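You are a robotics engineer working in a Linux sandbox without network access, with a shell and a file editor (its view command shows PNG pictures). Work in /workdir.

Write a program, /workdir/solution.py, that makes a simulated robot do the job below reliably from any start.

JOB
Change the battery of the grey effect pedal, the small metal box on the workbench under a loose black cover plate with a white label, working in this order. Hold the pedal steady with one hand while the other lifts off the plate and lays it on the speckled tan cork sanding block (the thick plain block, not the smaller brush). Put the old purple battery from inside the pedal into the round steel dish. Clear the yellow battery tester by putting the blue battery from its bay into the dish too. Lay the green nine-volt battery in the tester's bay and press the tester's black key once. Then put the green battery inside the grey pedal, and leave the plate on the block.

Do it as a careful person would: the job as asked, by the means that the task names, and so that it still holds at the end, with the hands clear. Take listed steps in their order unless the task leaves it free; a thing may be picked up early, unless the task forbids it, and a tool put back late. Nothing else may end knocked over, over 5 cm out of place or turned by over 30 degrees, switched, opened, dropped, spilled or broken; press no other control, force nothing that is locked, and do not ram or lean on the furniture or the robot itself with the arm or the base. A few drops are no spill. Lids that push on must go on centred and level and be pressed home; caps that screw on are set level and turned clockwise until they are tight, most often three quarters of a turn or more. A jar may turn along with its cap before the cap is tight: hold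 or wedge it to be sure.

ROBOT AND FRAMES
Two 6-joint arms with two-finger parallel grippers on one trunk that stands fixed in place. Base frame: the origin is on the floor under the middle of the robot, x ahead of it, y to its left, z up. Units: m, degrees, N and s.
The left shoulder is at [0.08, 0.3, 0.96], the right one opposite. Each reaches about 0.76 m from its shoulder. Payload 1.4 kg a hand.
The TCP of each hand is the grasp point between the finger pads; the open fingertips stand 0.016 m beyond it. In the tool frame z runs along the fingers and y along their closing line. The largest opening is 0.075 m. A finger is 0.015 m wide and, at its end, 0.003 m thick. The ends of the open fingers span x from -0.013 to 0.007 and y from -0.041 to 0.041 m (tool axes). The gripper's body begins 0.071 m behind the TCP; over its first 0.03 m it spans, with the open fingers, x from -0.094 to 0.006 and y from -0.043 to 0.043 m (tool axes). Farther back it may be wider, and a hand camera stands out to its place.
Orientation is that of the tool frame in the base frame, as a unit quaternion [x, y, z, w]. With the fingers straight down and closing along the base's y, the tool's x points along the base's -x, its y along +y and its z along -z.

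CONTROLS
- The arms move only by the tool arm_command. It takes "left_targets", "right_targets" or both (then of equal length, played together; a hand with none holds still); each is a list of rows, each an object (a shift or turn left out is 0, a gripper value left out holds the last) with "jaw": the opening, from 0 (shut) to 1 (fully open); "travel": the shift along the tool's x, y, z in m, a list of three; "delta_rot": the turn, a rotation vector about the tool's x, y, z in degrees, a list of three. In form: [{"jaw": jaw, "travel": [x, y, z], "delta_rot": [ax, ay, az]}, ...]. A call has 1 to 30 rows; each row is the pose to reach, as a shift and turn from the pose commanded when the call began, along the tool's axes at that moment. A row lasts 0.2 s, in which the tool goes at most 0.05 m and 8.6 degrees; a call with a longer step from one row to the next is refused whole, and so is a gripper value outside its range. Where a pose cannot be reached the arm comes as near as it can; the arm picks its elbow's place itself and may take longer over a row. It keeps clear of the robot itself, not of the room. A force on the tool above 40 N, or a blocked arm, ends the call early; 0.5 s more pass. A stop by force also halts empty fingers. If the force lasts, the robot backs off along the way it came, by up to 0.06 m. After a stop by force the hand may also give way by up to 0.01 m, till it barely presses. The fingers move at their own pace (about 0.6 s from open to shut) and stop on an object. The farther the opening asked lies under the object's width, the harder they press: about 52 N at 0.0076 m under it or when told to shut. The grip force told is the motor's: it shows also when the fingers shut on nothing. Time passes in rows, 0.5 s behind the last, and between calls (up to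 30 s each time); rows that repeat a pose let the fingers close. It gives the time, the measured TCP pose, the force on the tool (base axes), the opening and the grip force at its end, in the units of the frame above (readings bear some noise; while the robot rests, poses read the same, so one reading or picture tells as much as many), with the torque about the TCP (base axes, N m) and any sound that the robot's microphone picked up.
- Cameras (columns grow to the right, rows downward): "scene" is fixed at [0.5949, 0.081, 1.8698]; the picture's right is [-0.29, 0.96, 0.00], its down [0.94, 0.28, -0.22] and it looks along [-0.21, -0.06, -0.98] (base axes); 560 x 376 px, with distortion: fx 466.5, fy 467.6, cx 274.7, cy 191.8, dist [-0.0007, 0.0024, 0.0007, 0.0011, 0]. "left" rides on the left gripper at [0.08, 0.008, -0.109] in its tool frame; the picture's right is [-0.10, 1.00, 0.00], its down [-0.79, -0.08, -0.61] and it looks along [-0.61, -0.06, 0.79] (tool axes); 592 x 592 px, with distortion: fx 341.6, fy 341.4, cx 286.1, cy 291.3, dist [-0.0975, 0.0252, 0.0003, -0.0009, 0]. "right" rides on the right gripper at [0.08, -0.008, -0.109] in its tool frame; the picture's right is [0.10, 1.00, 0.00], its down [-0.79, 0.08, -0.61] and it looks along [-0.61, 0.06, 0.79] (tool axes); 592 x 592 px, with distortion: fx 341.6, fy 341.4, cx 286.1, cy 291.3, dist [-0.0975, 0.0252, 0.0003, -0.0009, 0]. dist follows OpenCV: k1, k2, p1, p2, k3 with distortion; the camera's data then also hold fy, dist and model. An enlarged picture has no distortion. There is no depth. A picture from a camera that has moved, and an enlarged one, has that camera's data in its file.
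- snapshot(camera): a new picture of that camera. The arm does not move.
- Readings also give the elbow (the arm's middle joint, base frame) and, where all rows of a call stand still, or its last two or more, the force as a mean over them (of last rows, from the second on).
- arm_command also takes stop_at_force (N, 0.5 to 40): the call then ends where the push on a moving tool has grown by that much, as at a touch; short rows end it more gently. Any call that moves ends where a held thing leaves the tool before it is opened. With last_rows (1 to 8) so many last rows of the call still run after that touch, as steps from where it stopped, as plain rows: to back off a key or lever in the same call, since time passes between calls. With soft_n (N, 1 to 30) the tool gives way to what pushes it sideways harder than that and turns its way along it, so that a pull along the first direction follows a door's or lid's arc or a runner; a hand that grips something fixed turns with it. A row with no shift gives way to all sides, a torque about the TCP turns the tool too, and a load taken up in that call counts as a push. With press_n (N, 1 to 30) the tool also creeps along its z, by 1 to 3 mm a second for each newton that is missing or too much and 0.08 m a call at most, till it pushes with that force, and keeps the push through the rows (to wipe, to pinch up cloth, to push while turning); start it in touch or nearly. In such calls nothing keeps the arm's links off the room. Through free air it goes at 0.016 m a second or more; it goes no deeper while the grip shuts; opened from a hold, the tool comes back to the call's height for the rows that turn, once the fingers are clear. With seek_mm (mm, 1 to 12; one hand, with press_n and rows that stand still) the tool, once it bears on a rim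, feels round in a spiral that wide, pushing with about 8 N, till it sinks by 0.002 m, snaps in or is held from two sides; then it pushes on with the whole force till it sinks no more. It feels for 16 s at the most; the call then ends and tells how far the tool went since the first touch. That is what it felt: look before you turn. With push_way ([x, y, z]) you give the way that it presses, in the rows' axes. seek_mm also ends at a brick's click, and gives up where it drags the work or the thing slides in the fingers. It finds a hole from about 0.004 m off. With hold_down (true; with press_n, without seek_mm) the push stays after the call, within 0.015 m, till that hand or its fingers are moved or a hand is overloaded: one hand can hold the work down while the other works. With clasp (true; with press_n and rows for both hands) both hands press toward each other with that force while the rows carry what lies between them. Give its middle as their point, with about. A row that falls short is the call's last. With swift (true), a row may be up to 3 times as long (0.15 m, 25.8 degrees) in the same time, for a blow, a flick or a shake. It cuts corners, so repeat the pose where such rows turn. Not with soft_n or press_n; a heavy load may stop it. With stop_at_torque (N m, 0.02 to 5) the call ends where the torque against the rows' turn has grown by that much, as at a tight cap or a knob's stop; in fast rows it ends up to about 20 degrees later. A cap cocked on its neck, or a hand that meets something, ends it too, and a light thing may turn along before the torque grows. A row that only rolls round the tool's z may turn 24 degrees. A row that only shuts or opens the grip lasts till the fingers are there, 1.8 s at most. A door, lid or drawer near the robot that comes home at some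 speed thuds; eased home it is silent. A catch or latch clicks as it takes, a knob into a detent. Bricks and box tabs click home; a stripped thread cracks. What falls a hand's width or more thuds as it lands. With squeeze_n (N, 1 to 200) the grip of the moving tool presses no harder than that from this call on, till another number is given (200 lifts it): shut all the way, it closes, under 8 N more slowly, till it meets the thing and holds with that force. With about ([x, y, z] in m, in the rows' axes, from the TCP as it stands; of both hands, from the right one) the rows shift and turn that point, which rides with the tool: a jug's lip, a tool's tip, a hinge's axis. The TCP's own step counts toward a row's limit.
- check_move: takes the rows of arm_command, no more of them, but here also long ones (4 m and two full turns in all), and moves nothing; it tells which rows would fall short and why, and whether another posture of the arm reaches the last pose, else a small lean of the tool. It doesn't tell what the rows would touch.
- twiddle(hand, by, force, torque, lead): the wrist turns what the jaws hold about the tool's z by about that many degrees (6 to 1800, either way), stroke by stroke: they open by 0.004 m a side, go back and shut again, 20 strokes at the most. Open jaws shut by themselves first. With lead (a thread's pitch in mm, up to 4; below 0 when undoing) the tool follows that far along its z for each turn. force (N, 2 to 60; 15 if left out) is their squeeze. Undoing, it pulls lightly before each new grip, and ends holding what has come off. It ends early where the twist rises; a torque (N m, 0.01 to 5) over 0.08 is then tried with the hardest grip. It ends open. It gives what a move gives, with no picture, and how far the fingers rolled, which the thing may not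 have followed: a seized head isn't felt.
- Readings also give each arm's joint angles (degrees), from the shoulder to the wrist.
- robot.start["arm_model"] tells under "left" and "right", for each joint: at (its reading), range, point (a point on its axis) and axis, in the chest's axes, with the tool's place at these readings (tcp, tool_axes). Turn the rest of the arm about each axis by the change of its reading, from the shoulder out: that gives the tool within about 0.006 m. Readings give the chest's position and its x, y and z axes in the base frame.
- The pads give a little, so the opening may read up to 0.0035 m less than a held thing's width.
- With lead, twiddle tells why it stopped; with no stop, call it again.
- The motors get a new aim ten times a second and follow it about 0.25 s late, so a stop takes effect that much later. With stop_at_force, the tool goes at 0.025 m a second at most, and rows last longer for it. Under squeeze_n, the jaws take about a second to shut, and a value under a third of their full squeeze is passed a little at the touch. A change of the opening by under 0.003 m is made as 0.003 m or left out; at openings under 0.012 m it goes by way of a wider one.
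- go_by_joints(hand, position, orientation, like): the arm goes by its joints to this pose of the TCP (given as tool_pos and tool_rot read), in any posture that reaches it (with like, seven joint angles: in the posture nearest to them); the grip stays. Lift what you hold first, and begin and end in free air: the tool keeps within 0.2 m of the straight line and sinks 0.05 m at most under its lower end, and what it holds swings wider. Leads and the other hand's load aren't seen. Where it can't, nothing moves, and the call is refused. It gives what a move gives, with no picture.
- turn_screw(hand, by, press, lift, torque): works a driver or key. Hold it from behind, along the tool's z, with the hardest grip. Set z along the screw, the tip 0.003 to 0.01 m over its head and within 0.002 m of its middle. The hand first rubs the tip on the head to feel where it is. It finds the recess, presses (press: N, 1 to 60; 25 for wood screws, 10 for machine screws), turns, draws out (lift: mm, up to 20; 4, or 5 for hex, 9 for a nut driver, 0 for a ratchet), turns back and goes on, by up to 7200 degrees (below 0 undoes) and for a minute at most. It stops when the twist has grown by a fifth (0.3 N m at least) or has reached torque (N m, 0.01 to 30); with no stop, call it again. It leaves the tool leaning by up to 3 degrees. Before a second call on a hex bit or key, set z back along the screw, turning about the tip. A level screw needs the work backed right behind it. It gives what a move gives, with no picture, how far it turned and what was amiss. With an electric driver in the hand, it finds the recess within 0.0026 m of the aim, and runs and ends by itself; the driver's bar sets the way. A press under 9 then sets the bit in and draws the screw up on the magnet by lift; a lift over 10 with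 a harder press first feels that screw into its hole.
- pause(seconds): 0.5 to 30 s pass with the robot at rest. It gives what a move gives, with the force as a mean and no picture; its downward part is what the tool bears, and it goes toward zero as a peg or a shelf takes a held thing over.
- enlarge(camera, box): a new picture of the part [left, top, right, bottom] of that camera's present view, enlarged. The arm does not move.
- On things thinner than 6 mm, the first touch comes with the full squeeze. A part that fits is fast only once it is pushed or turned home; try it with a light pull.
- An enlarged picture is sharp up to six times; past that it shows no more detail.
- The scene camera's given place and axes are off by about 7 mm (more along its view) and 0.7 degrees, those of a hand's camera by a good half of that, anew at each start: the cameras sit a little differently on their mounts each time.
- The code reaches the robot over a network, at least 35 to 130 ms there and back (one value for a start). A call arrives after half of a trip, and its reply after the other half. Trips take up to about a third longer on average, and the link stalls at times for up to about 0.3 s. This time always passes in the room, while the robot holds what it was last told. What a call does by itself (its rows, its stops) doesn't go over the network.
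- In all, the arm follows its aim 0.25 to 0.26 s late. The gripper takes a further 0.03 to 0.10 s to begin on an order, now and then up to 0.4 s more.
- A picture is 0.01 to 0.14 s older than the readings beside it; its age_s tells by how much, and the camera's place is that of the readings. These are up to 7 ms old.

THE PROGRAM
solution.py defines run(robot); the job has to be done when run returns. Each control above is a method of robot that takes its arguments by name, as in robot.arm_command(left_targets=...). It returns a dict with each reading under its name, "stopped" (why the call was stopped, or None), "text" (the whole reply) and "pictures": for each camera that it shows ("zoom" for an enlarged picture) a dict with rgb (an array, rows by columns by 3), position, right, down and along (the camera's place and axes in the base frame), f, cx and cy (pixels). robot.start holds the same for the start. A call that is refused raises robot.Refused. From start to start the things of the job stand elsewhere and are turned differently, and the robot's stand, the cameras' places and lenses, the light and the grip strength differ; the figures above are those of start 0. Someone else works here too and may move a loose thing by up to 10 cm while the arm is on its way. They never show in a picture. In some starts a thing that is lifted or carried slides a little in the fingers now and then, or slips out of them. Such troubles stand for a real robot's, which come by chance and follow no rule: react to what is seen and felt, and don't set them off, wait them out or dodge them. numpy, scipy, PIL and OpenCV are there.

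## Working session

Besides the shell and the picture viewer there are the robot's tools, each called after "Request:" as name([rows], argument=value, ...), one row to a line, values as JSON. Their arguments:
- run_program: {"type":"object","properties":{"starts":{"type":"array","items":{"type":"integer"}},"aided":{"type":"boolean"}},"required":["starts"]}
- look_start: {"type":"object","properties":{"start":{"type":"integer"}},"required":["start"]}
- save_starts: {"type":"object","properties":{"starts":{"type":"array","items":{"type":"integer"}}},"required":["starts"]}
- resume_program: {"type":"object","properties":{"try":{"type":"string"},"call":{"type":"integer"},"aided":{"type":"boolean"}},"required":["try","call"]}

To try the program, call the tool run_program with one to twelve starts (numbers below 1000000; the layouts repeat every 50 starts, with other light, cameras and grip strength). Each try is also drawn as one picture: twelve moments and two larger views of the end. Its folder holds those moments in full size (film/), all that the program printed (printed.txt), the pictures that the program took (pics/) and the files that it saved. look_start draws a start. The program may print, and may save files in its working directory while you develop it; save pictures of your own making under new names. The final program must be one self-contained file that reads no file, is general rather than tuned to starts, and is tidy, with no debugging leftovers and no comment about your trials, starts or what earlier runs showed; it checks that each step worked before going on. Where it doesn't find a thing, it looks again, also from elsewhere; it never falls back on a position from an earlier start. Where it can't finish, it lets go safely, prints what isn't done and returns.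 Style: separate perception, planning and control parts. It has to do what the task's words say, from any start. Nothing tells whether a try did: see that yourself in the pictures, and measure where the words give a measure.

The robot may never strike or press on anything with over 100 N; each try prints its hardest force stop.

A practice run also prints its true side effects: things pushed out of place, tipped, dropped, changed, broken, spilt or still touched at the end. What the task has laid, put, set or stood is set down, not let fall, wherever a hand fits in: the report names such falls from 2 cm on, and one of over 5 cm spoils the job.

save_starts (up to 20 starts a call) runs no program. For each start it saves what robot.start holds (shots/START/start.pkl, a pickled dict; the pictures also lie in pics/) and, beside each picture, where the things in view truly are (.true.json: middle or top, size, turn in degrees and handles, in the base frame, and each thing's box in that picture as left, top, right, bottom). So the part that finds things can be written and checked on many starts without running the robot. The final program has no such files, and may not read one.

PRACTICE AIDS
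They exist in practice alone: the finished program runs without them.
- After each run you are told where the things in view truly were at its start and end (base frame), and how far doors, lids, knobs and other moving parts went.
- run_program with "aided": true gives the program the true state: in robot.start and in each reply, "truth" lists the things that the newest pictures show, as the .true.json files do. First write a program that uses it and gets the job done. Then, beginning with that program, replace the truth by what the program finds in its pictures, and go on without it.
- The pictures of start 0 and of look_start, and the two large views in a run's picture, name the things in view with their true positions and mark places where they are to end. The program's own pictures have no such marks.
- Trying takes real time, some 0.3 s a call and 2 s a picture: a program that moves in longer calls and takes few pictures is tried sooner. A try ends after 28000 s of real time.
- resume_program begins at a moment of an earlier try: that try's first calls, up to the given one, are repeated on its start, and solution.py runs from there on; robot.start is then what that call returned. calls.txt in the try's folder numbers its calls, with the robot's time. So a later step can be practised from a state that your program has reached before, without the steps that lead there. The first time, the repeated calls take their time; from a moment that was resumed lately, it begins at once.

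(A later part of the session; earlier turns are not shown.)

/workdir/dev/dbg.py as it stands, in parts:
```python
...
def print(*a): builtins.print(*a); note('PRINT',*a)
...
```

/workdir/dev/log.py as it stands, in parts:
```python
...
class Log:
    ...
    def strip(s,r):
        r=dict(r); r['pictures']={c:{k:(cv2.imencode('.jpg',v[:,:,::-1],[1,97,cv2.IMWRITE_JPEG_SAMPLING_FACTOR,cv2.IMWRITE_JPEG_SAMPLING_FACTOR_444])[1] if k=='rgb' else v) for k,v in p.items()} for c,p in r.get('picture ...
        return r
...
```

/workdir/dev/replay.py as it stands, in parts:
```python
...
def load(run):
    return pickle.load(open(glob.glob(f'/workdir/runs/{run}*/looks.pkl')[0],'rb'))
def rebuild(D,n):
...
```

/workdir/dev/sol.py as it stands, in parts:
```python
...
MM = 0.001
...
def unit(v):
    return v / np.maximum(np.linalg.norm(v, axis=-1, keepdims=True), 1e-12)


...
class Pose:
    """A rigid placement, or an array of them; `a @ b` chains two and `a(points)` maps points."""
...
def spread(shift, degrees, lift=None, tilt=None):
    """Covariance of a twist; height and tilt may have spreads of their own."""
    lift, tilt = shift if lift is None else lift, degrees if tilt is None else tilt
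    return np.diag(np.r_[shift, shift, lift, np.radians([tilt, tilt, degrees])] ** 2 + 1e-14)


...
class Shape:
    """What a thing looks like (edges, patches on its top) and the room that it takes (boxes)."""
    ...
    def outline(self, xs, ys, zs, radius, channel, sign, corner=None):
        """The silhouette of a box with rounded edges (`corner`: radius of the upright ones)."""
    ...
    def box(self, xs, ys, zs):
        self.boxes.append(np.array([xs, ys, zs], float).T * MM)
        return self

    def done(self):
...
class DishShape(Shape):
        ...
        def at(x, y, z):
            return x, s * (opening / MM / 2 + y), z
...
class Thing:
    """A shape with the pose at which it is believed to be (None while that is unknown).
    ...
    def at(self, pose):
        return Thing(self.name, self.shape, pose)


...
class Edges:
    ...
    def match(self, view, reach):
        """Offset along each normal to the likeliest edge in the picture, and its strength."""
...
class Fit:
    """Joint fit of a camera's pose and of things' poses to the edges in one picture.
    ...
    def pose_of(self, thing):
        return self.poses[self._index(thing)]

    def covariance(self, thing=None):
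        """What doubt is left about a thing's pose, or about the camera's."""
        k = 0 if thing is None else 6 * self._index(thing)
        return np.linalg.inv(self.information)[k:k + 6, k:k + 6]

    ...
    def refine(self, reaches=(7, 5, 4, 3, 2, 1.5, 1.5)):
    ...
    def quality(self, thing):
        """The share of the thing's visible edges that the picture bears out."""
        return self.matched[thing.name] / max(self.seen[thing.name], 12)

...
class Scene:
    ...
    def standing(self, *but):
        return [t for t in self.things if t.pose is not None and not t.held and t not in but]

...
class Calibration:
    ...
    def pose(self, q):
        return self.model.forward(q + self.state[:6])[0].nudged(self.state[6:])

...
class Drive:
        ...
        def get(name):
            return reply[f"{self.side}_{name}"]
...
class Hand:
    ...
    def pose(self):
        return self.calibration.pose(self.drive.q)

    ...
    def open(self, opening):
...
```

View /workdir/view/a.png

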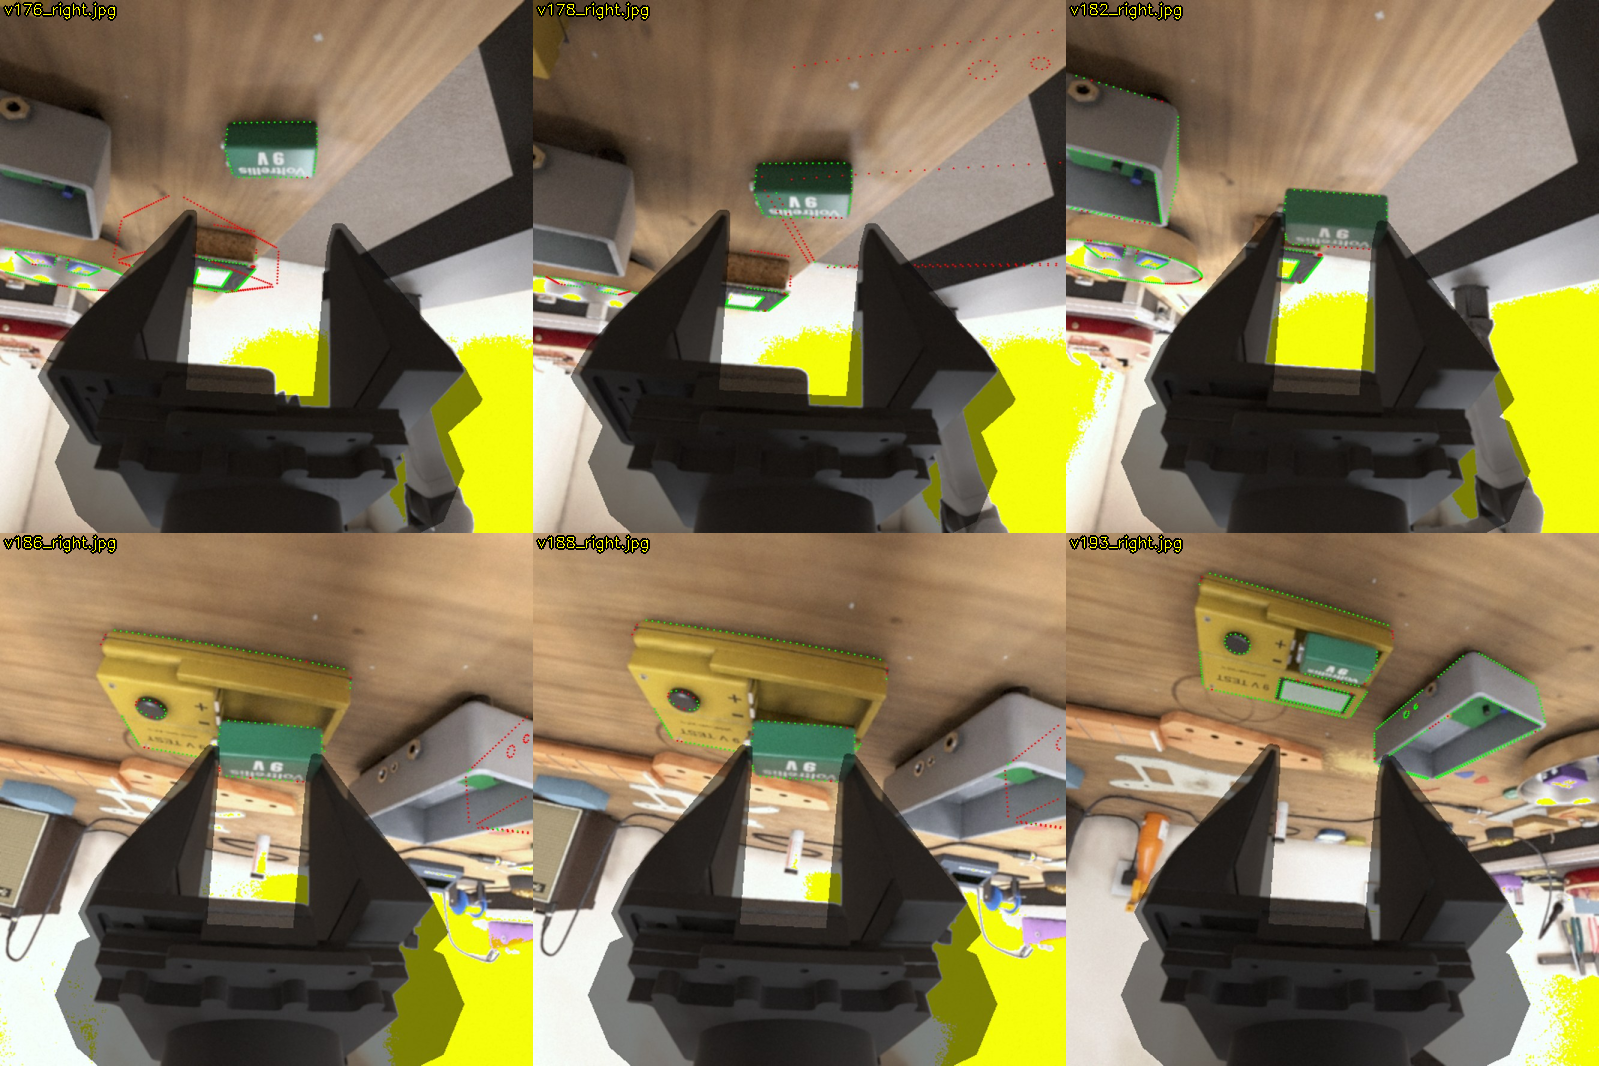

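```bash
cd /workdir/dev; cat replay.py; ls ../runs | tr '\n' ' ' | cut -c1-3000; python3 - <<'EOF'
import pickle
d=pickle.load(open('/workdir/runs/028_start51/looks.pkl','rb'))
L=d['looks'][-3]; print(L.keys()); print(L['truth']['green battery'])
EOF
```

```text
"""Offline replay of one look: replay(run, n) rebuilds the state and calls Lookout.look again."""
import sys,os; sys.path.insert(0,'/workdir/dev')
src=open('/workdir/dev/sol.py').read()+open('/workdir/dev/dbg.py').read().replace("open('trace.txt','w')","__import__('sys').stdout")
exec(src)
import glob
os.makedirs('/tmp/rp',exist_ok=True)
class Fake:
    Refused=RuntimeError
    def __init__(s,start,L): s.start=start; s.L=L; s.truth=L['truth']; s.picn=L['n']; s.pic=dict(L['pic']); s.pic['rgb']=cv2.imdecode(L['pic']['rgb'],1)[:,:,::-1].copy()
    def snapshot(s,camera): return {'pictures':{camera:s.pic}}
def load(run):
    return pickle.load(open(glob.glob(f'/workdir/runs/{run}*/looks.pkl')[0],'rb'))
def rebuild(D,n):
    L=next(l for l in D['looks'] if l.get('n')==n); start=dict(D['start'])
    start['pictures']=pickle.load(open('/workdir/shots/0/start.pkl','rb'))['pictures']
    job=Job(Fake(start,L)); P=lambda p:None if p is None else Pose(*p)
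    by={t.name:t for t in job.scene.things}
    for name,p,d,h in L['things']: by[name].pose,by[name].doubt,by[name].held=P(p),d,h
    for name,v in L.get('trust',{}).items(): by[name].trust=v
    for h in job.crew.hands:
        s=L['hands'][h.side]; h.drive.q,h.drive.opening=s['q'],s['opening']; c=h.calibration; c.state,c.cov,c.last=s['state'].copy(),s['cov'].copy(),s['last']
        LL=[l for l in D['looks'] if 'n' in l]
        for a,b in zip(LL,LL[1:]):
            if a['n']<n and a['side']==h.side:
                c2=Calibration(h.drive.model); c2.state=b['hands'][h.side]['state']; q=a['hands'][h.side]['q']; c.map_shifts.append(c2.pose(q).p-h.drive.model.forward(q)[0].p)
        h.mount,h.gains,h.load,h.grip,h.firm_grip=P(s['mount']),s['gains'],by.get(s['load']),P(s['grip']),P(s['firm'])
    job.lookout.gains=L['gains']; job.crew.park=lambda *a:None
    return job,L,by
def replay(D,n):
    job,L,by=rebuild(D,n); os.chdir('/tmp/rp')
    if L['kind']=='look': job.lookout.look(getattr(job.crew,L['side']),*[by[w] for w in L['wanted']])
    else: job.lookout.survey()
    return job
if __name__=='__main__':
    D=load(sys.argv[1])
    for n in (map(int,sys.argv[2:]) if sys.argv[2:] else [l['n'] for l in D['looks'] if 'n' in l]): replay(D,n)
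003_start0 004_start0 005_start27 005_start37 005_start4 006_start4 007_start0 008_start0 008_start13 008_start5 009_start0 010_start0 011_start0 012_start0 013_start1 013_start2 013_start3 013_start4 013_start5 013_start6 014_start2 015_start2 016_start2 016_start3 016_start4 016_start6 016_start7 016_start8 017_start10 017_start11 017_start12 017_start13 017_start14 017_start4 017_start7 017_start9 018_start7 019_start15 019_start16 019_start17 019_start18 019_start19 019_start20 019_start21 019_start7 020_start22 020_start23 020_start24 020_start25 020_start26 020_start27 020_start28 020_start29 020_start30 021_start31 021_start32 021_start33 021_start34 021_start35 021_start36 021_start37 021_start38 021_start39 022_start39 023_start39 024_start39 025_start12 025_start31 025_start32 025_start33 025_start35 025_start37 025_start39 025_start4 026_start19 026_start20 026_start22 026_start28 027_start22 027_start28 027_start39 027_start4 028_start12 028_start31 028_start35 028_start39 028_start4 028_start50 028_start51 028_start53 028_start56 
dict_keys(['kind', 'side', 'wanted', 'opened', 'things', 'trust', 'hands', 'gains', 'pic', 'n', 'truth', 'after'])
{'name': 'green nine-volt battery', 'centre': [0.549, -0.125, 0.907], 'size': [0.048, 0.026, 0.017], 'yaw': -87.0, 'tilt': 21, 'foot_top_z': [0.894, 0.919]}
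```

```bash
cd /workdir/dev; cat > t48.py <<'EOF'
"""error of the held battery relative to the anchor at the last look before release"""
import pickle,glob,sys,numpy as np
np.set_printoptions(suppress=True,precision=1,linewidth=200)
rows=[]
for f in sorted(sum([glob.glob(f'/workdir/runs/{g}/looks.pkl') for g in sys.argv[1:]],[])):
    Ls=[l for l in pickle.load(open(f,'rb'))['looks'] if 'n' in l]
    for a,b in zip(Ls,Ls[1:]):
        if a['kind']!='look' or not a['wanted']: continue
        ld=a['hands'][a['side']]['load']
        if ld and 'batt' in ld and not b['hands'][a['side']]['load'] and a['wanted'][0] in('tester','pedal'):
            A=dict(a['after']); w=a['wanted'][0]; T=a['truth']
            e=(A[ld][0]-T[ld]['centre'])-(A[w][0]-T[w]['centre'])
            G=a['hands'][a['side']]['grip']; ends=abs(G[1][0,1])>.7
            R=A[ld][1]@G[1]; pitch=np.degrees(np.arccos(-R[2,2]))
            print(f.split('/')[3],a['n'],a['side'][0],w[:3],'ends' if ends else 'side','p%.0f'%pitch,'e',e*1e3,'tool',R.T@e*1e3,'tilt',T[ld].get('tilt'),'%.0f'%np.degrees(np.arccos(abs(A[ld][1][2,2]))),'then tilt',b['truth'][ld].get('tilt'))
            rows.append(np.r_[e*1e3,R.T@e*1e3,w=='tester'])
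rows=np.array(rows); t=rows[:,6]>0; print(rows[t].mean(0),rows[t].std(0)); print(rows[~t].mean(0),rows[~t].std(0))
EOF
timeout 500 python3 t48.py '019*' '020*' '021*' '025*' '028*' | grep -v " ped "
```

```text
019_start15 136 r tes side p7 e [-0.1 -1.  -1.8] tool [-1.  -0.3  1.8] tilt 7 8 then tilt 0
019_start16 152 r tes side p12 e [ 0.  -0.3 -1.8] tool [-0.6 -0.2  1.7] tilt 7 7 then tilt 0
019_start17 145 r tes side p20 e [-0.4  3.1 -1.5] tool [-2.4  0.6  2.4] tilt 6 6 then tilt 8
019_start18 152 r tes ends p23 e [ 2.4 -0.4 -0.1] tool [-2.2 -0.4  1. ] tilt 7 7 then tilt 0
019_start19 161 r tes side p8 e [-0.7 -0.4 -0.5] tool [0.4 0.8 0.4] tilt 7 6 then tilt 0
019_start20 116 r tes side p9 e [-1.2 -0.5 -0.6] tool [0.5 1.2 0.4] tilt 7 8 then tilt 0
019_start21 126 r tes side p7 e [-0.9 -0.7  0.1] tool [ 0.6  0.8 -0.3] tilt 7 7 then tilt 0
019_start7 158 r tes side p16 e [-0.1 -1.  -3.3] tool [-1.8 -0.5  2.9] tilt 6 7 then tilt 0
020_start22 134 r tes side p11 e [ 0.2 -1.3 -1.5] tool [-1.5 -0.   1.3] tilt 7 7 then tilt 0
020_start23 151 r tes ends p16 e [ 1.4 -0.5 -0.7] tool [-1.1 -0.5  1.1] tilt 5 6 then tilt 0
020_start24 129 r tes side p12 e [ 0.6 -1.2 -1.9] tool [-1.5  0.4  1.7] tilt 7 8 then tilt 0
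020_start25 225 r tes side p22 e [ 0.9 -0.6 -2.6] tool [-1.6  0.5  2.3] tilt 7 7 then tilt 0
020_start26 136 r tes ends p29 e [1.6 0.1 0.5] tool [-1.6  0.1  0.3] tilt 7 7 then tilt 0
020_start27 155 r tes side p16 e [-1.1 -0.3 -0.1] tool [ 0.3  1.1 -0.1] tilt 7 6 then tilt 0
020_start28 141 r tes side p12 e [ 0.4 -1.3 -1.8] tool [-1.6  0.1  1.6] tilt 6 7 then tilt 0
020_start29 145 r tes side p8 e [-0.5 -2.4 -1.5] tool [-2.4 -0.7  1.5] tilt 9 8 then tilt 0
020_start30 152 r tes side p31 e [-0.2  0.1 -0.2] tool [0.1 0.2 0.2] tilt 7 7 then tilt 0
021_start31 146 r tes ends p24 e [ 2.1  0.2 -0.4] tool [-1.8  0.2  1.2] tilt 7 7 then tilt 0
021_start32 189 r tes ends p18 e [ 3.3  0.4 -1.5] tool [-2.6  0.4  2.4] tilt 8 7 then tilt 0
021_start33 148 r tes ends p25 e [ 1.1  0.2 -0.5] tool [-0.8  0.2  0.9] tilt 9 8 then tilt 0
021_start34 144 r tes side p17 e [-1.1  1.4 -0.9] tool [-1.1  1.2  1.1] tilt 8 7 then tilt 0
021_start35 173 r tes side p14 e [ 1.  -1.4 -2.5] tool [-1.9  0.7  2.2] tilt 9 8 then tilt 0
021_start36 137 r tes side p16 e [-0.5  0.6 -0.3] tool [-0.6  0.5  0.4] tilt 7 7 then tilt 0
021_start37 171 r tes side p31 e [-0.4  1.2 -0.6] tool [-0.7  0.5  1.1] tilt 7 7 then tilt 0
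021_start38 152 r tes side p22 e [-0.3 -1.7 -1. ] tool [-1.9 -0.4  0.3] tilt 8 7 then tilt 0
025_start12 197 r tes side p22 e [-0.5  0.8 -0.7] tool [-0.5  0.6  0.9] tilt 7 8 then tilt 0
025_start31 171 r tes ends p32 e [ 2.5 -0.3  0.4] tool [-2.3 -0.3  1. ] tilt 7 8 then tilt 0
025_start32 174 r tes ends p26 e [1.7 0.8 0.3] tool [-1.7  0.8  0.3] tilt 7 6 then tilt 0
025_start33 184 r tes ends p23 e [ 2.6 -0.5 -0.7] tool [-2.2 -0.4  1.7] tilt 7 6 then tilt 0
025_start35 166 r tes side p15 e [ 1.  -1.6 -1.8] tool [-2.   0.8  1.4] tilt 8 7 then tilt 0
025_start37 169 r tes side p30 e [-0.   2.2 -0.9] tool [-1.5  0.1  1.9] tilt 5 7 then tilt 8
025_start39 209 r tes side p26 e [ 0.1  1.6 -0.9] tool [-1.1 -0.   1.5] tilt 9 7 then tilt 0
025_start4 207 r tes ends p26 e [1.5 0.7 0.6] tool [-1.6  0.6  0.1] tilt 7 7 then tilt 0
028_start12 227 r tes side p21 e [ 0.   0.8 -0.4] tool [-0.7  0.   0.7] tilt 7 8 then tilt 0
028_start31 166 r tes ends p31 e [ 1.4 -0.5  0.7] tool [-1.5 -0.6  0.2] tilt 8 8 then tilt 0
028_start35 181 r tes side p15 e [ 0.1 -1.2 -2. ] tool [-1.7 -0.2  1.7] tilt 8 7 then tilt 0
028_start39 209 r tes side p26 e [-0.6  0.4  0.7] tool [-0.7  0.6 -0.6] tilt 7 7 then tilt 0
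028_start4 159 r tes ends p26 e [1.1 0.8 0.4] tool [-1.2  0.7  0.1] tilt 7 6 then tilt 0
028_start50 167 r tes side p25 e [ 1.  -1.5 -3.3] tool [-2.8  0.5  2.5] tilt 9 6 then tilt 0
028_start51 188 r tes ends p34 e [ 5.5  0.1 -2.1] tool [-3.4  0.4  4.8] tilt 5 7 then tilt 21
028_start53 179 r tes ends p32 e [ 1.7 -0.4  0.1] tool [-1.5 -0.5  0.8] tilt 7 8 then tilt 0
028_start56 205 r tes ends p31 e [ 1.6 -0.6  0.2] tool [-1.5 -0.6  0.7] tilt 8 8 then tilt 0
[ 0.7 -0.2 -0.9 -1.3  0.2  1.2  1. ] [1.3 1.1 1.  0.9 0.5 1.  0. ]
[ 0.8  0.5 -0.7 -0.7 -0.2  1.4  0. ] [1.1 1.  0.6 0.7 0.5 0.9 0. ]
```

```bash
cd /workdir/dev; cat > t49.py <<'EOF'
"""free fit of the held battery's distance, against a reference from the tester/pedal fit"""
import sys; sys.path.insert(0,'/workdir/dev')
from replay import *
import io,contextlib
out=[]
for f in sorted(sum([glob.glob(f'/workdir/runs/{g}/looks.pkl') for g in sys.argv[1:]],[])):
    D=pickle.load(open(f,'rb')); Ls=[l for l in D['looks'] if 'n' in l]; first=True; res=[]
    for a,b in zip(Ls,Ls[1:]):
        if a['kind']!='look': continue
        ld=a['hands'][a['side']]['load']
        if not(ld and 'batt' in ld and a['wanted'] and a['wanted'][0] in('tester','pedal')): continue
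        job,L,by=rebuild(D,a['n']); h=getattr(job.crew,a['side']); h.calibration.state=b['hands'][a['side']]['state']
        h.grip=Pose(*(b['hands'][a['side']]['grip'] or a['hands'][a['side']]['grip']))
        A=dict(a['after']); w=a['wanted'][0]; T=a['truth']
        true=np.array(T[ld]['centre'])+A[w][0]-T[w]['centre']
        view=h.view(); load=h.load.at(Pose(*A[ld])); los=unit(load.pose.p-view.pose.p)
        cov=spread(1.2*MM,1.5); cov[:3,:3]+=np.outer(los,los)*(6*MM)**2
        fit=Fit(view,spread(0,0),[(load,cov)],job.scene.standing()).refine()
        res.append([(load.pose.p-true)@los*1e3,(fit.pose_of(load).p-true)@los*1e3,math.sqrt(los@fit.covariance(load)[:3,:3]@los)*1e3,fit.quality(load)*100])
        if not b['hands'][a['side']]['load']:
            ends=abs(h.grip.R[0,1])>.7; r=np.array(res); res=[]
            print(f.split('/')[3],a['n'],w[:3],'ends' if ends else 'side','belief',r[:,0],'free',r[:,1],'sd %.1f q %.0f'%tuple(r[:,2:].mean(0)))
            out.append([ends,*r.mean(0)])
out=np.array(out)
for e in(0,1): o=out[out[:,0]==e]; print('ends' if e else 'side',len(o),o.mean(0)[1:],o.std(0)[1:],np.corrcoef(o[:,1],o[:,2])[0,1])
EOF
OMP_NUM_THREADS=1 timeout 550 python3 t49.py '021*' '025*' '028*'
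```

```text
021_start31 146 tes ends belief [3.7 2.7 2. ] free [4.4 3.2 1.9] sd 1.0 q 96
PRINT 021_start31 146 tes ends belief [3.7 2.7 2. ] free [4.4 3.2 1.9] sd 1.0 q 96
021_start31 223 ped side belief [ 0.5  0.  -0.3  0.4  0.1  0.8  0.6 -0.4 -0.1 -0.4  0.6  0.1] free [ 4.4  4.1  2.9  4.4  3.9  3.9  5.1  0.8 -0.   2.9  4.   3.2] sd 1.9 q 85
PRINT 021_start31 223 ped side belief [ 0.5  0.  -0.3  0.4  0.1  0.8  0.6 -0.4 -0.1 -0.4  0.6  0.1] free [ 4.4  4.1  2.9  4.4  3.9  3.9  5.1  0.8 -0.   2.9  4.   3.2] sd 1.9 q 85
021_start32 189 tes ends belief [4.1 3.4 3.5] free [4.3 3.7 3.8] sd 0.8 q 99
PRINT 021_start32 189 tes ends belief [4.1 3.4 3.5] free [4.3 3.7 3.8] sd 0.8 q 99
021_start32 232 ped ends belief [1.2 0.3 0.5] free [1.9 0.7 1. ] sd 1.0 q 92
PRINT 021_start32 232 ped ends belief [1.2 0.3 0.5] free [1.9 0.7 1. ] sd 1.0 q 92
021_start33 148 tes ends belief [3.2 1.2] free [3.9 1.8] sd 0.8 q 99
PRINT 021_start33 148 tes ends belief [3.2 1.2] free [3.9 1.8] sd 0.8 q 99
021_start33 175 ped ends belief [1.6 1.8] free [3.7 3.5] sd 1.0 q 84
PRINT 021_start33 175 ped ends belief [1.6 1.8] free [3.7 3.5] sd 1.0 q 84
021_start34 144 tes side belief [1.5 1.6] free [1.  0.8] sd 1.4 q 98
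PRINT 021_start34 144 tes side belief [1.5 1.6] free [1.  0.8] sd 1.4 q 98
021_start34 171 ped side belief [1.9 1.9] free [2.9 3.6] sd 1.3 q 95
PRINT 021_start34 171 ped side belief [1.9 1.9] free [2.9 3.6] sd 1.3 q 95
021_start35 173 tes side belief [4.1 3. ] free [4.7 3.1] sd 0.9 q 96
PRINT 021_start35 173 tes side belief [4.1 3. ] free [4.7 3.1] sd 0.9 q 96
021_start35 216 ped ends belief [0.9 0.9 1.2 0.7] free [3.3 2.7 3.3 3. ] sd 1.1 q 82
PRINT 021_start35 216 ped ends belief [0.9 0.9 1.2 0.7] free [3.3 2.7 3.3 3. ] sd 1.1 q 82
021_start36 137 tes side belief [2.2 1.4 0.6] free [3.2 2.9 0.6] sd 1.3 q 97
PRINT 021_start36 137 tes side belief [2.2 1.4 0.6] free [3.2 2.9 0.6] sd 1.3 q 97
021_start36 168 ped side belief [2.3 1.5 1.7 2.2] free [3.6 2.1 2.9 3.4] sd 1.3 q 92
PRINT 021_start36 168 ped side belief [2.3 1.5 1.7 2.2] free [3.6 2.1 2.9 3.4] sd 1.3 q 92
021_start37 171 tes side belief [2.1 1.6 1.3] free [3.7 2.9 2.4] sd 1.4 q 87
PRINT 021_start37 171 tes side belief [2.1 1.6 1.3] free [3.7 2.9 2.4] sd 1.4 q 87
021_start37 214 ped ends belief [3.5 3.1 3.2 2.6 2.9 3.5] free [3.7 3.  3.1 2.5 2.9 3.4] sd 1.0 q 87
PRINT 021_start37 214 ped ends belief [3.5 3.1 3.2 2.6 2.9 3.5] free [3.7 3.  3.1 2.5 2.9 3.4] sd 1.0 q 87
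021_start38 152 tes side belief [2.  1.2] free [3.3 2.9] sd 0.8 q 96
PRINT 021_start38 152 tes side belief [2.  1.2] free [3.3 2.9] sd 0.8 q 96
021_start38 189 ped ends belief [2.9 2.2 1.8 1.8] free [4.2 3.5 2.9 2.9] sd 0.9 q 86
PRINT 021_start38 189 ped ends belief [2.9 2.2 1.8 1.8] free [4.2 3.5 2.9 2.9] sd 0.9 q 86
025_start12 197 tes side belief [2.1 1. ] free [4.4 1.7] sd 1.4 q 98
PRINT 025_start12 197 tes side belief [2.1 1. ] free [4.4 1.7] sd 1.4 q 98
025_start12 231 ped side belief [3.5 3.6 2.9] free [4.9 4.6 4.2] sd 1.3 q 80
PRINT 025_start12 231 ped side belief [3.5 3.6 2.9] free [4.9 4.6 4.2] sd 1.3 q 80
025_start31 171 tes ends belief [3.6 2.6 2. ] free [4.5 3.6 2.3] sd 1.2 q 91
PRINT 025_start31 171 tes ends belief [3.6 2.6 2. ] free [4.5 3.6 2.3] sd 1.2 q 91
025_start31 208 ped ends belief [ 0.2  0.  -0.5 -0. ] free [3.4 3.2 1.9 2.7] sd 1.2 q 77
PRINT 025_start31 208 ped ends belief [ 0.2  0.  -0.5 -0. ] free [3.4 3.2 1.9 2.7] sd 1.2 q 77
025_start32 174 tes ends belief [3.8 1.4 2.  1.2] free [4.5 1.8 2.5 1.7] sd 1.0 q 93
PRINT 025_start32 174 tes ends belief [3.8 1.4 2.  1.2] free [4.5 1.8 2.5 1.7] sd 1.0 q 93
025_start32 207 ped ends belief [ 0.9 -0.5  0.3] free [ 2.6 -0.3  1. ] sd 1.0 q 96
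PRINT 025_start32 207 ped ends belief [ 0.9 -0.5  0.3] free [ 2.6 -0.3  1. ] sd 1.0 q 96
025_start33 184 tes ends belief [3.  2.5] free [2.8 2.2] sd 0.7 q 99
PRINT 025_start33 184 tes ends belief [3.  2.5] free [2.8 2.2] sd 0.7 q 99
025_start33 226 ped ends belief [1.6 1.8 2.2 1.7 1.6] free [3.9 3.5 3.8 3.3 3.2] sd 0.9 q 86
PRINT 025_start33 226 ped ends belief [1.6 1.8 2.2 1.7 1.6] free [3.9 3.5 3.8 3.3 3.2] sd 0.9 q 86
025_start35 166 tes side belief [4.  2.7 2.3] free [4.7 3.1 2.4] sd 0.8 q 96
PRINT 025_start35 166 tes side belief [4.  2.7 2.3] free [4.7 3.1 2.4] sd 0.8 q 96
025_start35 216 ped ends belief [3.  3.2 2.6 2.9 2.8 3. ] free [5.  4.5 4.  4.3 4.1 4.1] sd 1.0 q 88
PRINT 025_start35 216 ped ends belief [3.  3.2 2.6 2.9 2.8 3. ] free [5.  4.5 4.  4.3 4.1 4.1] sd 1.0 q 88
025_start37 169 tes side belief [3.3 2.6 2.3 2.3] free [3.7 2.9 2.7 2.4] sd 1.4 q 95
PRINT 025_start37 169 tes side belief [3.3 2.6 2.3 2.3] free [3.7 2.9 2.7 2.4] sd 1.4 q 95
025_start37 205 ped ends belief [-0.2  0.7  1.   1.1] free [1.8 2.7 2.3 2.6] sd 1.0 q 87
PRINT 025_start37 205 ped ends belief [-0.2  0.7  1.   1.1] free [1.8 2.7 2.3 2.6] sd 1.0 q 87
025_start39 209 tes side belief [4.3 1.9] free [4.5 1.1] sd 1.9 q 94
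PRINT 025_start39 209 tes side belief [4.3 1.9] free [4.5 1.1] sd 1.9 q 94
025_start39 244 ped side belief [2.1 1.7 1.7] free [5.2 3.8 4.2] sd 1.8 q 94
PRINT 025_start39 244 ped side belief [2.1 1.7 1.7] free [5.2 3.8 4.2] sd 1.8 q 94
025_start4 207 tes ends belief [3.2 1.3 1.2 1.4 0.9] free [5.  2.6 2.2 2.4 1.5] sd 1.2 q 92
PRINT 025_start4 207 tes ends belief [3.2 1.3 1.2 1.4 0.9] free [5.  2.6 2.2 2.4 1.5] sd 1.2 q 92
025_start4 237 ped ends belief [2.  1.5 1.3] free [4.1 3.6 3.2] sd 1.0 q 90
PRINT 025_start4 237 ped ends belief [2.  1.5 1.3] free [4.1 3.6 3.2] sd 1.0 q 90
028_start12 227 tes side belief [1.8 1.5 0.9] free [3.7 1.7 1.3] sd 1.3 q 97
PRINT 028_start12 227 tes side belief [1.8 1.5 0.9] free [3.7 1.7 1.3] sd 1.3 q 97
028_start12 269 ped side belief [2.6 2.6] free [4.5 4.3] sd 1.5 q 81
PRINT 028_start12 269 ped side belief [2.6 2.6] free [4.5 4.3] sd 1.5 q 81
028_start31 166 tes ends belief [2.8 1.9 0.9] free [3.9 2.7 0.8] sd 1.2 q 88
PRINT 028_start31 166 tes ends belief [2.8 1.9 0.9] free [3.9 2.7 0.8] sd 1.2 q 88
028_start31 195 ped ends belief [0.  0.2] free [3.7 3.5] sd 1.2 q 79
PRINT 028_start31 195 ped ends belief [0.  0.2] free [3.7 3.5] sd 1.2 q 79
028_start35 181 tes side belief [4.5 3.1 3.  2.3] free [5.  3.2 2.1 1.9] sd 0.9 q 92
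PRINT 028_start35 181 tes side belief [4.5 3.1 3.  2.3] free [5.  3.2 2.1 1.9] sd 0.9 q 92
028_start35 214 ped ends belief [3.5 4.1 4.1] free [4.2 4.2 4.5] sd 1.1 q 86
PRINT 028_start35 214 ped ends belief [3.5 4.1 4.1] free [4.2 4.2 4.5] sd 1.1 q 86
028_start39 209 tes side belief [ 1.6 -0.1] free [3.  1.6] sd 1.8 q 98
PRINT 028_start39 209 tes side belief [ 1.6 -0.1] free [3.  1.6] sd 1.8 q 98
028_start39 244 ped ends belief [-0.1  0.5  0.3] free [1.1 1.6 1.4] sd 1.0 q 97
PRINT 028_start39 244 ped ends belief [-0.1  0.5  0.3] free [1.1 1.6 1.4] sd 1.0 q 97
028_start4 159 tes ends belief [2.7 0.1 0.3 0.7] free [ 4.1 -0.3  0.5  1. ] sd 1.2 q 93
PRINT 028_start4 159 tes ends belief [2.7 0.1 0.3 0.7] free [ 4.1 -0.3  0.5  1. ] sd 1.2 q 93
028_start4 193 ped ends belief [1.7 1.4 0.4 1.3] free [3.5 3.  1.5 2.8] sd 1.0 q 93
PRINT 028_start4 193 ped ends belief [1.7 1.4 0.4 1.3] free [3.5 3.  1.5 2.8] sd 1.0 q 93
028_start50 167 tes side belief [4.2 4.1 3.7] free [3.9 3.4 2.9] sd 1.0 q 98
PRINT 028_start50 167 tes side belief [4.2 4.1 3.7] free [3.9 3.4 2.9] sd 1.0 q 98
028_start50 208 ped ends belief [0.2 0.6 0.7] free [2.3 2.4 2.5] sd 1.0 q 79
PRINT 028_start50 208 ped ends belief [0.2 0.6 0.7] free [2.3 2.4 2.5] sd 1.0 q 79
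028_start51 188 tes ends belief [5.9 4.7 5.9] free [4.8 2.8 4.3] sd 1.1 q 79
PRINT 028_start51 188 tes ends belief [5.9 4.7 5.9] free [4.8 2.8 4.3] sd 1.1 q 79
028_start53 179 tes ends belief [3.7 2.5 1.4] free [4.6 3.3 2.4] sd 1.1 q 92
PRINT 028_start53 179 tes ends belief [3.7 2.5 1.4] free [4.6 3.3 2.4] sd 1.1 q 92
028_start53 216 ped ends belief [-0.4  0.1 -0.  -0.5] free [3.7 3.8 3.6 2.9] sd 1.1 q 77
PRINT 028_start53 216 ped ends belief [-0.4  0.1 -0.  -0.5] free [3.7 3.8 3.6 2.9] sd 1.1 q 77
028_start56 205 tes ends belief [2.4 1.7 1.7 1.3] free [3.9 2.8 2.4 2. ] sd 1.1 q 86
PRINT 028_start56 205 tes ends belief [2.4 1.7 1.7 1.3] free [3.9 2.8 2.4 2. ] sd 1.1 q 86
028_start56 251 ped ends belief [2.8 3.1] free [4.8 4.7] sd 1.1 q 80
PRINT 028_start56 251 ped ends belief [2.8 3.1] free [4.8 4.7] sd 1.1 q 80
side 19 [ 2.2  3.1  1.3 93.3] [1.  0.8 0.3 5.6] 0.4268382314853265
PRINT side 19 [ 2.2  3.1  1.3 93.3] [1.  0.8 0.3 5.6] 0.4268382314853265
ends 30 [ 1.8  3.   1.  88.4] [1.3 0.9 0.1 6.6] 0.593130785421496
PRINT ends 30 [ 1.8  3.   1.  88.4] [1.3 0.9 0.1 6.6] 0.593130785421496
```

```bash
cd /workdir/dev; cat > t50.py <<'EOF'
"""battery outline candidates: bias of the free fit for held batteries and lying ones"""
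import sys; sys.path.insert(0,'/workdir/dev')
from replay import *
P=builtins.print
def mk(colour,x0,x1,y,z,r,c=None):
    s=Shape(colour=colour).outline((x0,x1),(-y,y),(-z,z),r,colour,-1,c); return s.box((-24,24),(-13,13),(-8.5,8.5)).done()
C=[(-24,21,13,8.5,2),(-23.55,20.55,12.75,8.35,2),(-24,20.1,12.75,8.35,2),(-23.5,20.5,12.6,8.1,2),(-23.6,20.6,12.8,8.5,2.8),(-23.6,20.6,12.6,8.5,2),(-23.8,20.3,12.7,8.2,1.2)]
S={c:[mk(c,*k) for k in C] for c in('green','blue','purple')}
out=[]
for f in sorted(sum([glob.glob(f'/workdir/runs/{g}/looks.pkl') for g in sys.argv[1:]],[])):
    D=pickle.load(open(f,'rb')); Ls=[l for l in D['looks'] if 'n' in l]
    for a,b in zip(Ls,Ls[1:]):
        if a['kind']!='look': continue
        ld=a['hands'][a['side']]['load']
        if not(ld and 'batt' in ld and a['wanted'] and a['wanted'][0] in('tester','pedal') and b['hands'][a['side']]['load']): continue
        job,L,by=rebuild(D,a['n']); h=getattr(job.crew,a['side']); h.calibration.state=b['hands'][a['side']]['state']
        h.grip=Pose(*(b['hands'][a['side']]['grip']))
        A=dict(a['after']); w=a['wanted'][0]; T=a['truth']
        true=np.array(T[ld]['centre'])+A[w][0]-T[w]['centre']
        view=h.view(); r=[]
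        for s in S[ld.split()[0]]:
            load=Thing(ld,s,Pose(*A[ld])); los=unit(load.pose.p-view.pose.p)
            cov=spread(1.2*MM,1.5); cov[:3,:3]+=np.outer(los,los)*(6*MM)**2
            fit=Fit(view,spread(0,0),[(load,cov)],job.scene.standing()).refine(); e=fit.pose_of(load).p-true
            r.append([e@los*1e3,e@np.cross(los,h.pose.R[:,1])*1e3,e@h.pose.R[:,1]*1e3*np.sign(h.grip.R[0,1]),fit.quality(load)*100])
        out.append((abs(h.grip.R[0,1])>.7,w=='tester',r))
for e,t in((0,0),(0,1),(1,0),(1,1)):
    o=np.array([r for ee,tt,r in out if ee==e and tt==t]); P('ends' if e else 'side','tester' if t else 'pedal',len(o))
    for k,c in enumerate(C): P('  ',c,o[:,k].mean(0),o[:,k].std(0))
EOF
OMP_NUM_THREADS=1 timeout 550 python3 t50.py '020*' '021*' '025*' '028*'
```

```text
side pedal 29
   (-24, 21, 13, 8.5, 2) [ 3.4  0.1  0.1 88.1] [1.2 0.6 0.5 6.2]
   (-23.55, 20.55, 12.75, 8.35, 2) [ 0.7  0.2  0.  88.8] [1.1 0.6 0.5 5.5]
   (-24, 20.1, 12.75, 8.35, 2) [ 0.4  0.   0.  88.5] [1.  0.6 0.4 5.6]
   (-23.5, 20.5, 12.6, 8.1, 2) [-1.   0.3 -0.  88.3] [1.  0.6 0.4 5.6]
   (-23.6, 20.6, 12.8, 8.5, 2.8) [ 0.3  0.2  0.  87.5] [1.1 0.6 0.5 5.9]
   (-23.6, 20.6, 12.6, 8.5, 2) [-0.5 -0.  -0.  88.1] [0.9 0.6 0.4 5.6]
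   (-23.8, 20.3, 12.7, 8.2, 1.2) [ 1.   0.  -0.  88.7] [1.  0.6 0.5 5.4]
side tester 34
   (-24, 21, 13, 8.5, 2) [ 3.4  0.6  0.2 95.8] [1.  0.5 0.6 4. ]
   (-23.55, 20.55, 12.75, 8.35, 2) [ 0.6  0.7  0.1 95.8] [0.9 0.5 0.5 4.2]
   (-24, 20.1, 12.75, 8.35, 2) [ 0.6  0.8  0.1 96. ] [0.9 0.7 0.5 4.2]
   (-23.5, 20.5, 12.6, 8.1, 2) [-0.5  0.7  0.1 95.7] [1.1 0.5 0.5 4.4]
   (-23.6, 20.6, 12.8, 8.5, 2.8) [ 0.1  0.7  0.2 96.2] [0.9 0.5 0.5 4.3]
   (-23.6, 20.6, 12.6, 8.5, 2) [ 0.2  0.6  0.1 95.5] [1.1 0.6 0.5 4.4]
   (-23.8, 20.3, 12.7, 8.2, 1.2) [ 1.4  0.7  0.1 95.3] [1.1 0.7 0.5 4.1]
ends pedal 51
   (-24, 21, 13, 8.5, 2) [ 3.2  0.2  0.1 86.4] [1.1 0.4 0.4 5.8]
   (-23.55, 20.55, 12.75, 8.35, 2) [ 0.3  0.2  0.2 86.6] [1.1 0.4 0.4 5.6]
   (-24, 20.1, 12.75, 8.35, 2) [ 0.2  0.2  0.7 86.5] [1.1 0.4 0.4 5.6]
   (-23.5, 20.5, 12.6, 8.1, 2) [-0.8  0.2  0.3 85.6] [1.1 0.4 0.4 5.7]
   (-23.6, 20.6, 12.8, 8.5, 2.8) [-0.3  0.2  0.2 86.2] [1.1 0.4 0.4 5.9]
   (-23.6, 20.6, 12.6, 8.5, 2) [ 0.5  0.2  0.2 86.6] [1.1 0.4 0.4 5.6]
   (-23.8, 20.3, 12.7, 8.2, 1.2) [ 1.1  0.2  0.5 87.4] [1.  0.4 0.4 5.5]
ends tester 30
   (-24, 21, 13, 8.5, 2) [ 3.2  0.9  0.2 91.5] [1.2 0.4 0.6 6.4]
   (-23.55, 20.55, 12.75, 8.35, 2) [ 0.2  0.9  0.4 91.6] [1.2 0.4 0.6 6.4]
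   (-24, 20.1, 12.75, 8.35, 2) [ 0.2  0.9  0.8 91.6] [1.2 0.4 0.6 6.4]
   (-23.5, 20.5, 12.6, 8.1, 2) [-1.   0.8  0.4 91. ] [1.3 0.4 0.6 6.2]
   (-23.6, 20.6, 12.8, 8.5, 2.8) [-0.6  0.8  0.4 91.7] [1.2 0.4 0.6 6. ]
   (-23.6, 20.6, 12.6, 8.5, 2) [ 0.5  0.8  0.4 91.5] [1.2 0.4 0.6 6.6]
   (-23.8, 20.3, 12.7, 8.2, 1.2) [ 1.3  0.9  0.6 91.7] [1.2 0.4 0.6 6.2]
```

```bash
cd /workdir/dev; cat > t51.py <<'EOF'
"""when did resting things move (by truth), with the look numbers"""
import pickle,glob,sys,numpy as np
for f in sorted(sum([glob.glob(f'/workdir/runs/{g}/looks.pkl') for g in sys.argv[1:]],[])):
    Ls=[l for l in pickle.load(open(f,'rb'))['looks'] if 'n' in l]; o=[]
    for a,b in zip(Ls,Ls[1:]):
        held={h['load'] for l in(a,b) for h in l['hands'].values()}
        for k,t in b['truth'].items():
            if k in a['truth'] and k not in held:
                d=(np.array(t['centre'])-a['truth'][k]['centre'])*1e3; dy=(t['yaw']-a['truth'][k]['yaw']+180)%360-180
                if np.linalg.norm(d)>7 or abs(dy)>8: o.append(f"{k[:3]}@{a['n']}-{b['n']}{b['side'] and b['side'][0]}/{''.join(w[:3] for w in b['wanted'])} {d.round().astype(int).tolist()} {dy:.0f}")
    if o: print(f.split('/')[3],'; '.join(o))
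EOF
timeout 500 python3 t51.py '016*' '017*' '019*' '020*' '021*' '025*' '028*'
```

```text
016_start2 dis@51-55l/pur [26, -49, 0] 0
016_start3 blo@23-27l/pla [-41, 71, 0] -2
017_start10 dis@82-86l/pur [-45, 88, 0] -3
017_start12 ped@51-56l/pla [4, 9, 0] -10; pla@51-56l/pla [5, 10, 0] -9; pur@51-56l/pla [3, 5, 0] -11
017_start7 pla@37-47r/pla [-73, 55, -48] 28
019_start19 pur@76-83r/pur [6, -1, 0] 27
019_start7 gre@134-137r/gre [11, 68, 0] 0
020_start27 gre@135-137r/gre [20, -95, 0] -10
021_start39 ped@23-27l/pla [3, 8, 0] -7; pla@23-27l/pla [3, 10, 0] -6
025_start32 gre@33-39l/pla [47, -76, 0] 1
025_start33 gre@154-156r/gre [18, -89, 0] -11
025_start35 blu@114-116l/blu [54, -3, 0] -10; tes@166-171r/gre [-7, 1, 0] 2
025_start39 ped@26-30l/pla [21, 27, 0] -29; pla@26-30l/pla [26, 41, 0] -30; pur@26-30l/pla [15, 14, 0] -27; blu@156-160l/blu [-37, -26, 0] 1; tes@209-214r/gre [-24, -2, 0] -14
025_start4 ped@23-30r/pla [6, 11, 0] -6; pla@23-30r/pla [7, 14, 0] -5; pur@23-30r/pla [6, 8, 0] -7
028_start12 blu@155-157l/blu [-35, 82, 0] 0
028_start39 gre@190-193r/gre [-12, -62, 0] 3; gre@193-195None/ [-4, -19, 0] -1
028_start50 gre@142-144r/gre [15, -88, 0] -2
028_start51 ped@149-153l/blu [66, -40, 0] -8
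028_start53 dis@60-62l/blo [15, 13, 2] -8
028_start56 pur@68-74l/pur [-4, -1, 0] 25
```

```bash
cd /workdir/runs; cat > ../dev/tr.py <<'EOF'
import sys,re
run,a,b,keep=sys.argv[1],int(sys.argv[2]),int(sys.argv[3]),sys.argv[4].split(','); n=0
for l in open(f'/workdir/runs/{run}/trace.txt'):
    l=l.rstrip(); m=re.match(r'\s+(?:look |survey )?#(\d+)',l)
    if m: n=int(m.group(1))
    if not a<=n<=b: continue
    if l.startswith(('  look','  survey')):
        h=re.match(r'  (look #\d+ \w+ \S+ corr \[.*?\]|survey #\d+ \S+)',l); parts=[p for p in l[h.end():].strip().split(' | ') if p[:3] in keep]; l=h.group(1)+' '+' | '.join(parts)
    print(re.sub(r'\s+',' ',l)[:230])
EOF
python3 ../dev/tr.py 028_start53 50 80 blo,dis,pla; cd 028_start53; ls v0[56]*
```

```text
 #50 t=137 left rows=8 [481.5 230.4 963.3] w=71.1 g=53 F= [ 1.4 -1. 0.3]
look #51 left 3.4s/m18 corr [ 0.7 -1.6 0.7 -0.7 -0.9 0.4] pla* 0.00/0 e[ 6.2 0.8 15.2]-3 | blo 0.55/116 e[11.2 6.4 -0. ]1 | dis 0.76/120 e[ 7.4 2. -0. ]
 grip [-39.2 0.4 43.6] yaw -94 pitch 41 roll 10 load tilt [-0.2 9.2]
 #52 t=142 left rows=4 [480.4 225.2 948.2] w=71.1 g=53 F= [1. 1.9 3.9]
look #53 left 3.2s/m19 corr [-0.4 0.4 0.4 0.1 -0.1 0.2] pla* 0.33/134 e[ 6.1 -0.1 13.5]-3 | blo? 0.07/116 e[11.2 6.4 -0. ]1 | dis 0.78/109 e[ 7.8 1.6 -0. ]
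 grip [-39.2 0.4 43.6] yaw -93 pitch 42 roll 8 load tilt [1.2 6.9]
 steer miss [ -4.5 -2.3 -10.6 -0.5] angle 2.2
 #54 t=146 left rows=2 [479.4 225.1 943.6] w=71.1 g=53 F= [-0.1 -0.6 1.6]
 #55 t=148 left rows=2 [478. 225.5 942.8] w=71.1 g=53 F= [ 0.4 -0.3 3.5]
 #56 t=148 left rows=2 [477.8 225.3 942.7] w=71.1 g=53 F= [ 0.4 -0.5 2. ]
 #57 t=150 left rows=2 [477.5 225.3 942.2] w=71.1 g=52 F= [-2.8 -0.2 0.9]
 #58 t=151 left rows=2 [477.3 225. 942.1] w=71.1 g=53 F= [1. 0.8 2.1]
look #59 left 3.2s/m19 corr [ 0.4 0.1 -0.1 0.1 -0. 0.1] pla* 0.35/183 e[ 7. 0.7 11.1]-2 | blo? 0.11/102 e[13.2 8.4 -0. ]2 | dis 0.78/97 e[ 7.5 1.6 -0. ]
 grip [-39.2 0.4 43.6] yaw -93 pitch 42 roll 7 load tilt [1.2 5.7]
PRINT Trying again: the block is not where it was.
survey #60 6.1s blo? 0.15/104 e[13.2 8.4 -0. ]3 | dis 0.97/149 e[ 7.5 1.6 -0. ]
MOVE plate
INSPECT block
 #61 t=166 left rows=24 [456.2 172. 996.1] w=71.1 g=53 F= [-3.2 1.4 -2.2]
look #62 left 4.5s/m17 corr [-0.3 0.7 1.5 0.3 -0.4 -0. ] pla* 0.30/206 e[12.4 3.5 12.1]1 | blo 0.17/104 e[ 8.3 4.7 -0. ]1 | dis? 0.31/114 e[ -7.5 -11.4 -2. ]
 grip [-39.2 0.4 43.6] yaw -11 pitch 16 roll -0 load tilt [-23.8 -1. ]
look #63 left 2.6s/m17 corr [-0.1 -0.2 -0. 0. -0.1 -0. ] pla* 0.28/206 e[12.4 4.3 12.1]1 | blo 0.75/104 e[ 8.3 4.8 -0. ]1 | dis? 0.30/115 e[ -7.5 -11.4 -2. ]
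 grip [-39.2 0.4 43.6] yaw -11 pitch 17 roll -0 load tilt [-23.8 -0.9]
 approach left block cost 2.69 at [455.1 219.7 929.6] yaw -66 pitch 35 roll 1 open 75
 #64 t=177 left rows=17 [446. 220.8 951. ] w=71.1 g=53 F= [ 0.5 -0.7 1.4]
look #65 left 3.1s/m39 corr [-1.8 2.1 0.1 -0.6 0.4 0.1] pla* 0.32/192 e[ 7. 4.4 11.8]-1 | blo 0.22/116 e[ 8.9 4. -0. ]1 | dis 0.96/95 e[ 6. 8.6 -0. ]
 grip [-39.2 0.4 43.6] yaw -65 pitch 35 roll 2 load tilt [-5. 1.]
 #66 t=182 left rows=2 [451.8 214.8 948.5] w=71.1 g=53 F= [-3.8 1.4 1.4]
look #67 left 2.6s/m40 corr [ 0.4 1.8 -0.1 -0. 0.1 0.2] pla* 0.30/192 e[ 6.2 4. 12.2]-1 | blo 0.19/104 e[ 8.8 3.4 -0. ]1 | dis 0.97/93 e[ 5.8 7.9 -0. ]
 grip [-39.2 0.4 43.6] yaw -65 pitch 36 roll 2 load tilt [-4.2 0.9]
 steer miss [-3.6 1.1 -5.6 -0.5] angle 1.3
 #68 t=185 left rows=2 [451.5 213.4 946.5] w=71.1 g=53 F= [-0.8 0.8 1.5]
 #69 t=186 left rows=2 [451.5 211.6 945.9] w=71.1 g=53 F= [-1.7 0.8 0.9]
 #70 t=187 left rows=2 [451.6 211.6 945.8] w=71.1 g=53 F= [-3.8 1.4 -0.1]
 #71 t=188 left rows=2 [451.7 211.4 945.5] w=71.1 g=53 F= [-3.3 0.3 1.6]
 #72 t=189 left rows=2 [451.6 211.3 945.5] w=71.1 g=53 F= [-1.7 1.5 1. ]
look #73 left 3.0s/m40 corr [-0.4 0.8 1. 0. -0.1 0. ] pla* 0.27/193 e[ 6.1 5.9 12. ]-0 | blo 0.23/104 e[ 7.3 4.5 -0. ]2 | dis 0.96/95 e[ 5.9 8.3 -0. ]
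 grip [-39.2 0.4 43.6] yaw -66 pitch 36 roll 2 load tilt [-4.2 0.4]
 steer miss [-1.7 -0.1 -3.5 -0.1] angle 0.9
 #74 t=195 left rows=8 [454.2 209.6 918.9] w=71.1 g=52 F= [0.7 1. 3. ]
 lowered; off by [ 4.6 -1.3 -1.7] (np.float64(0.004), 0.003) {}
 #75 t=196 left rows=3 jaw=75.0 [453.9 209.5 918.7] w=74.9 g=0 F= [-0.4 0.1 1.1]
 #76 t=197 left rows=3 [452.3 209.5 926.6] w=74.9 g=0 F= [-1. 0.1 -2.6]
 #77 t=198 right rows=1 jaw=22.0 [573.6 2.5 938.9] w=21.7 g=0 F= [3.7 2.5 2.2]
 #78 t=200 right rows=3 [573.9 2.8 961.3] w=21.7 g=0 F= [-4.8 -2. -2.4]
INSPECT plate
 #79 t=206 right rows=27 [ 259.9 -343.3 1060. ] w=21.7 g=0 F= [0.9 0.1 1.2]
 #80 t=209 left rows=15 [ 471.9 159.7 1012.1] w=74.9 g=0 F= [-4.6 2.6 -3.3]
v051_left.jpg
v053_left.jpg
v059_left.jpg
v060_scene.jpg
v062_left.jpg
v063_left.jpg
v065_left.jpg
v067_left.jpg
```

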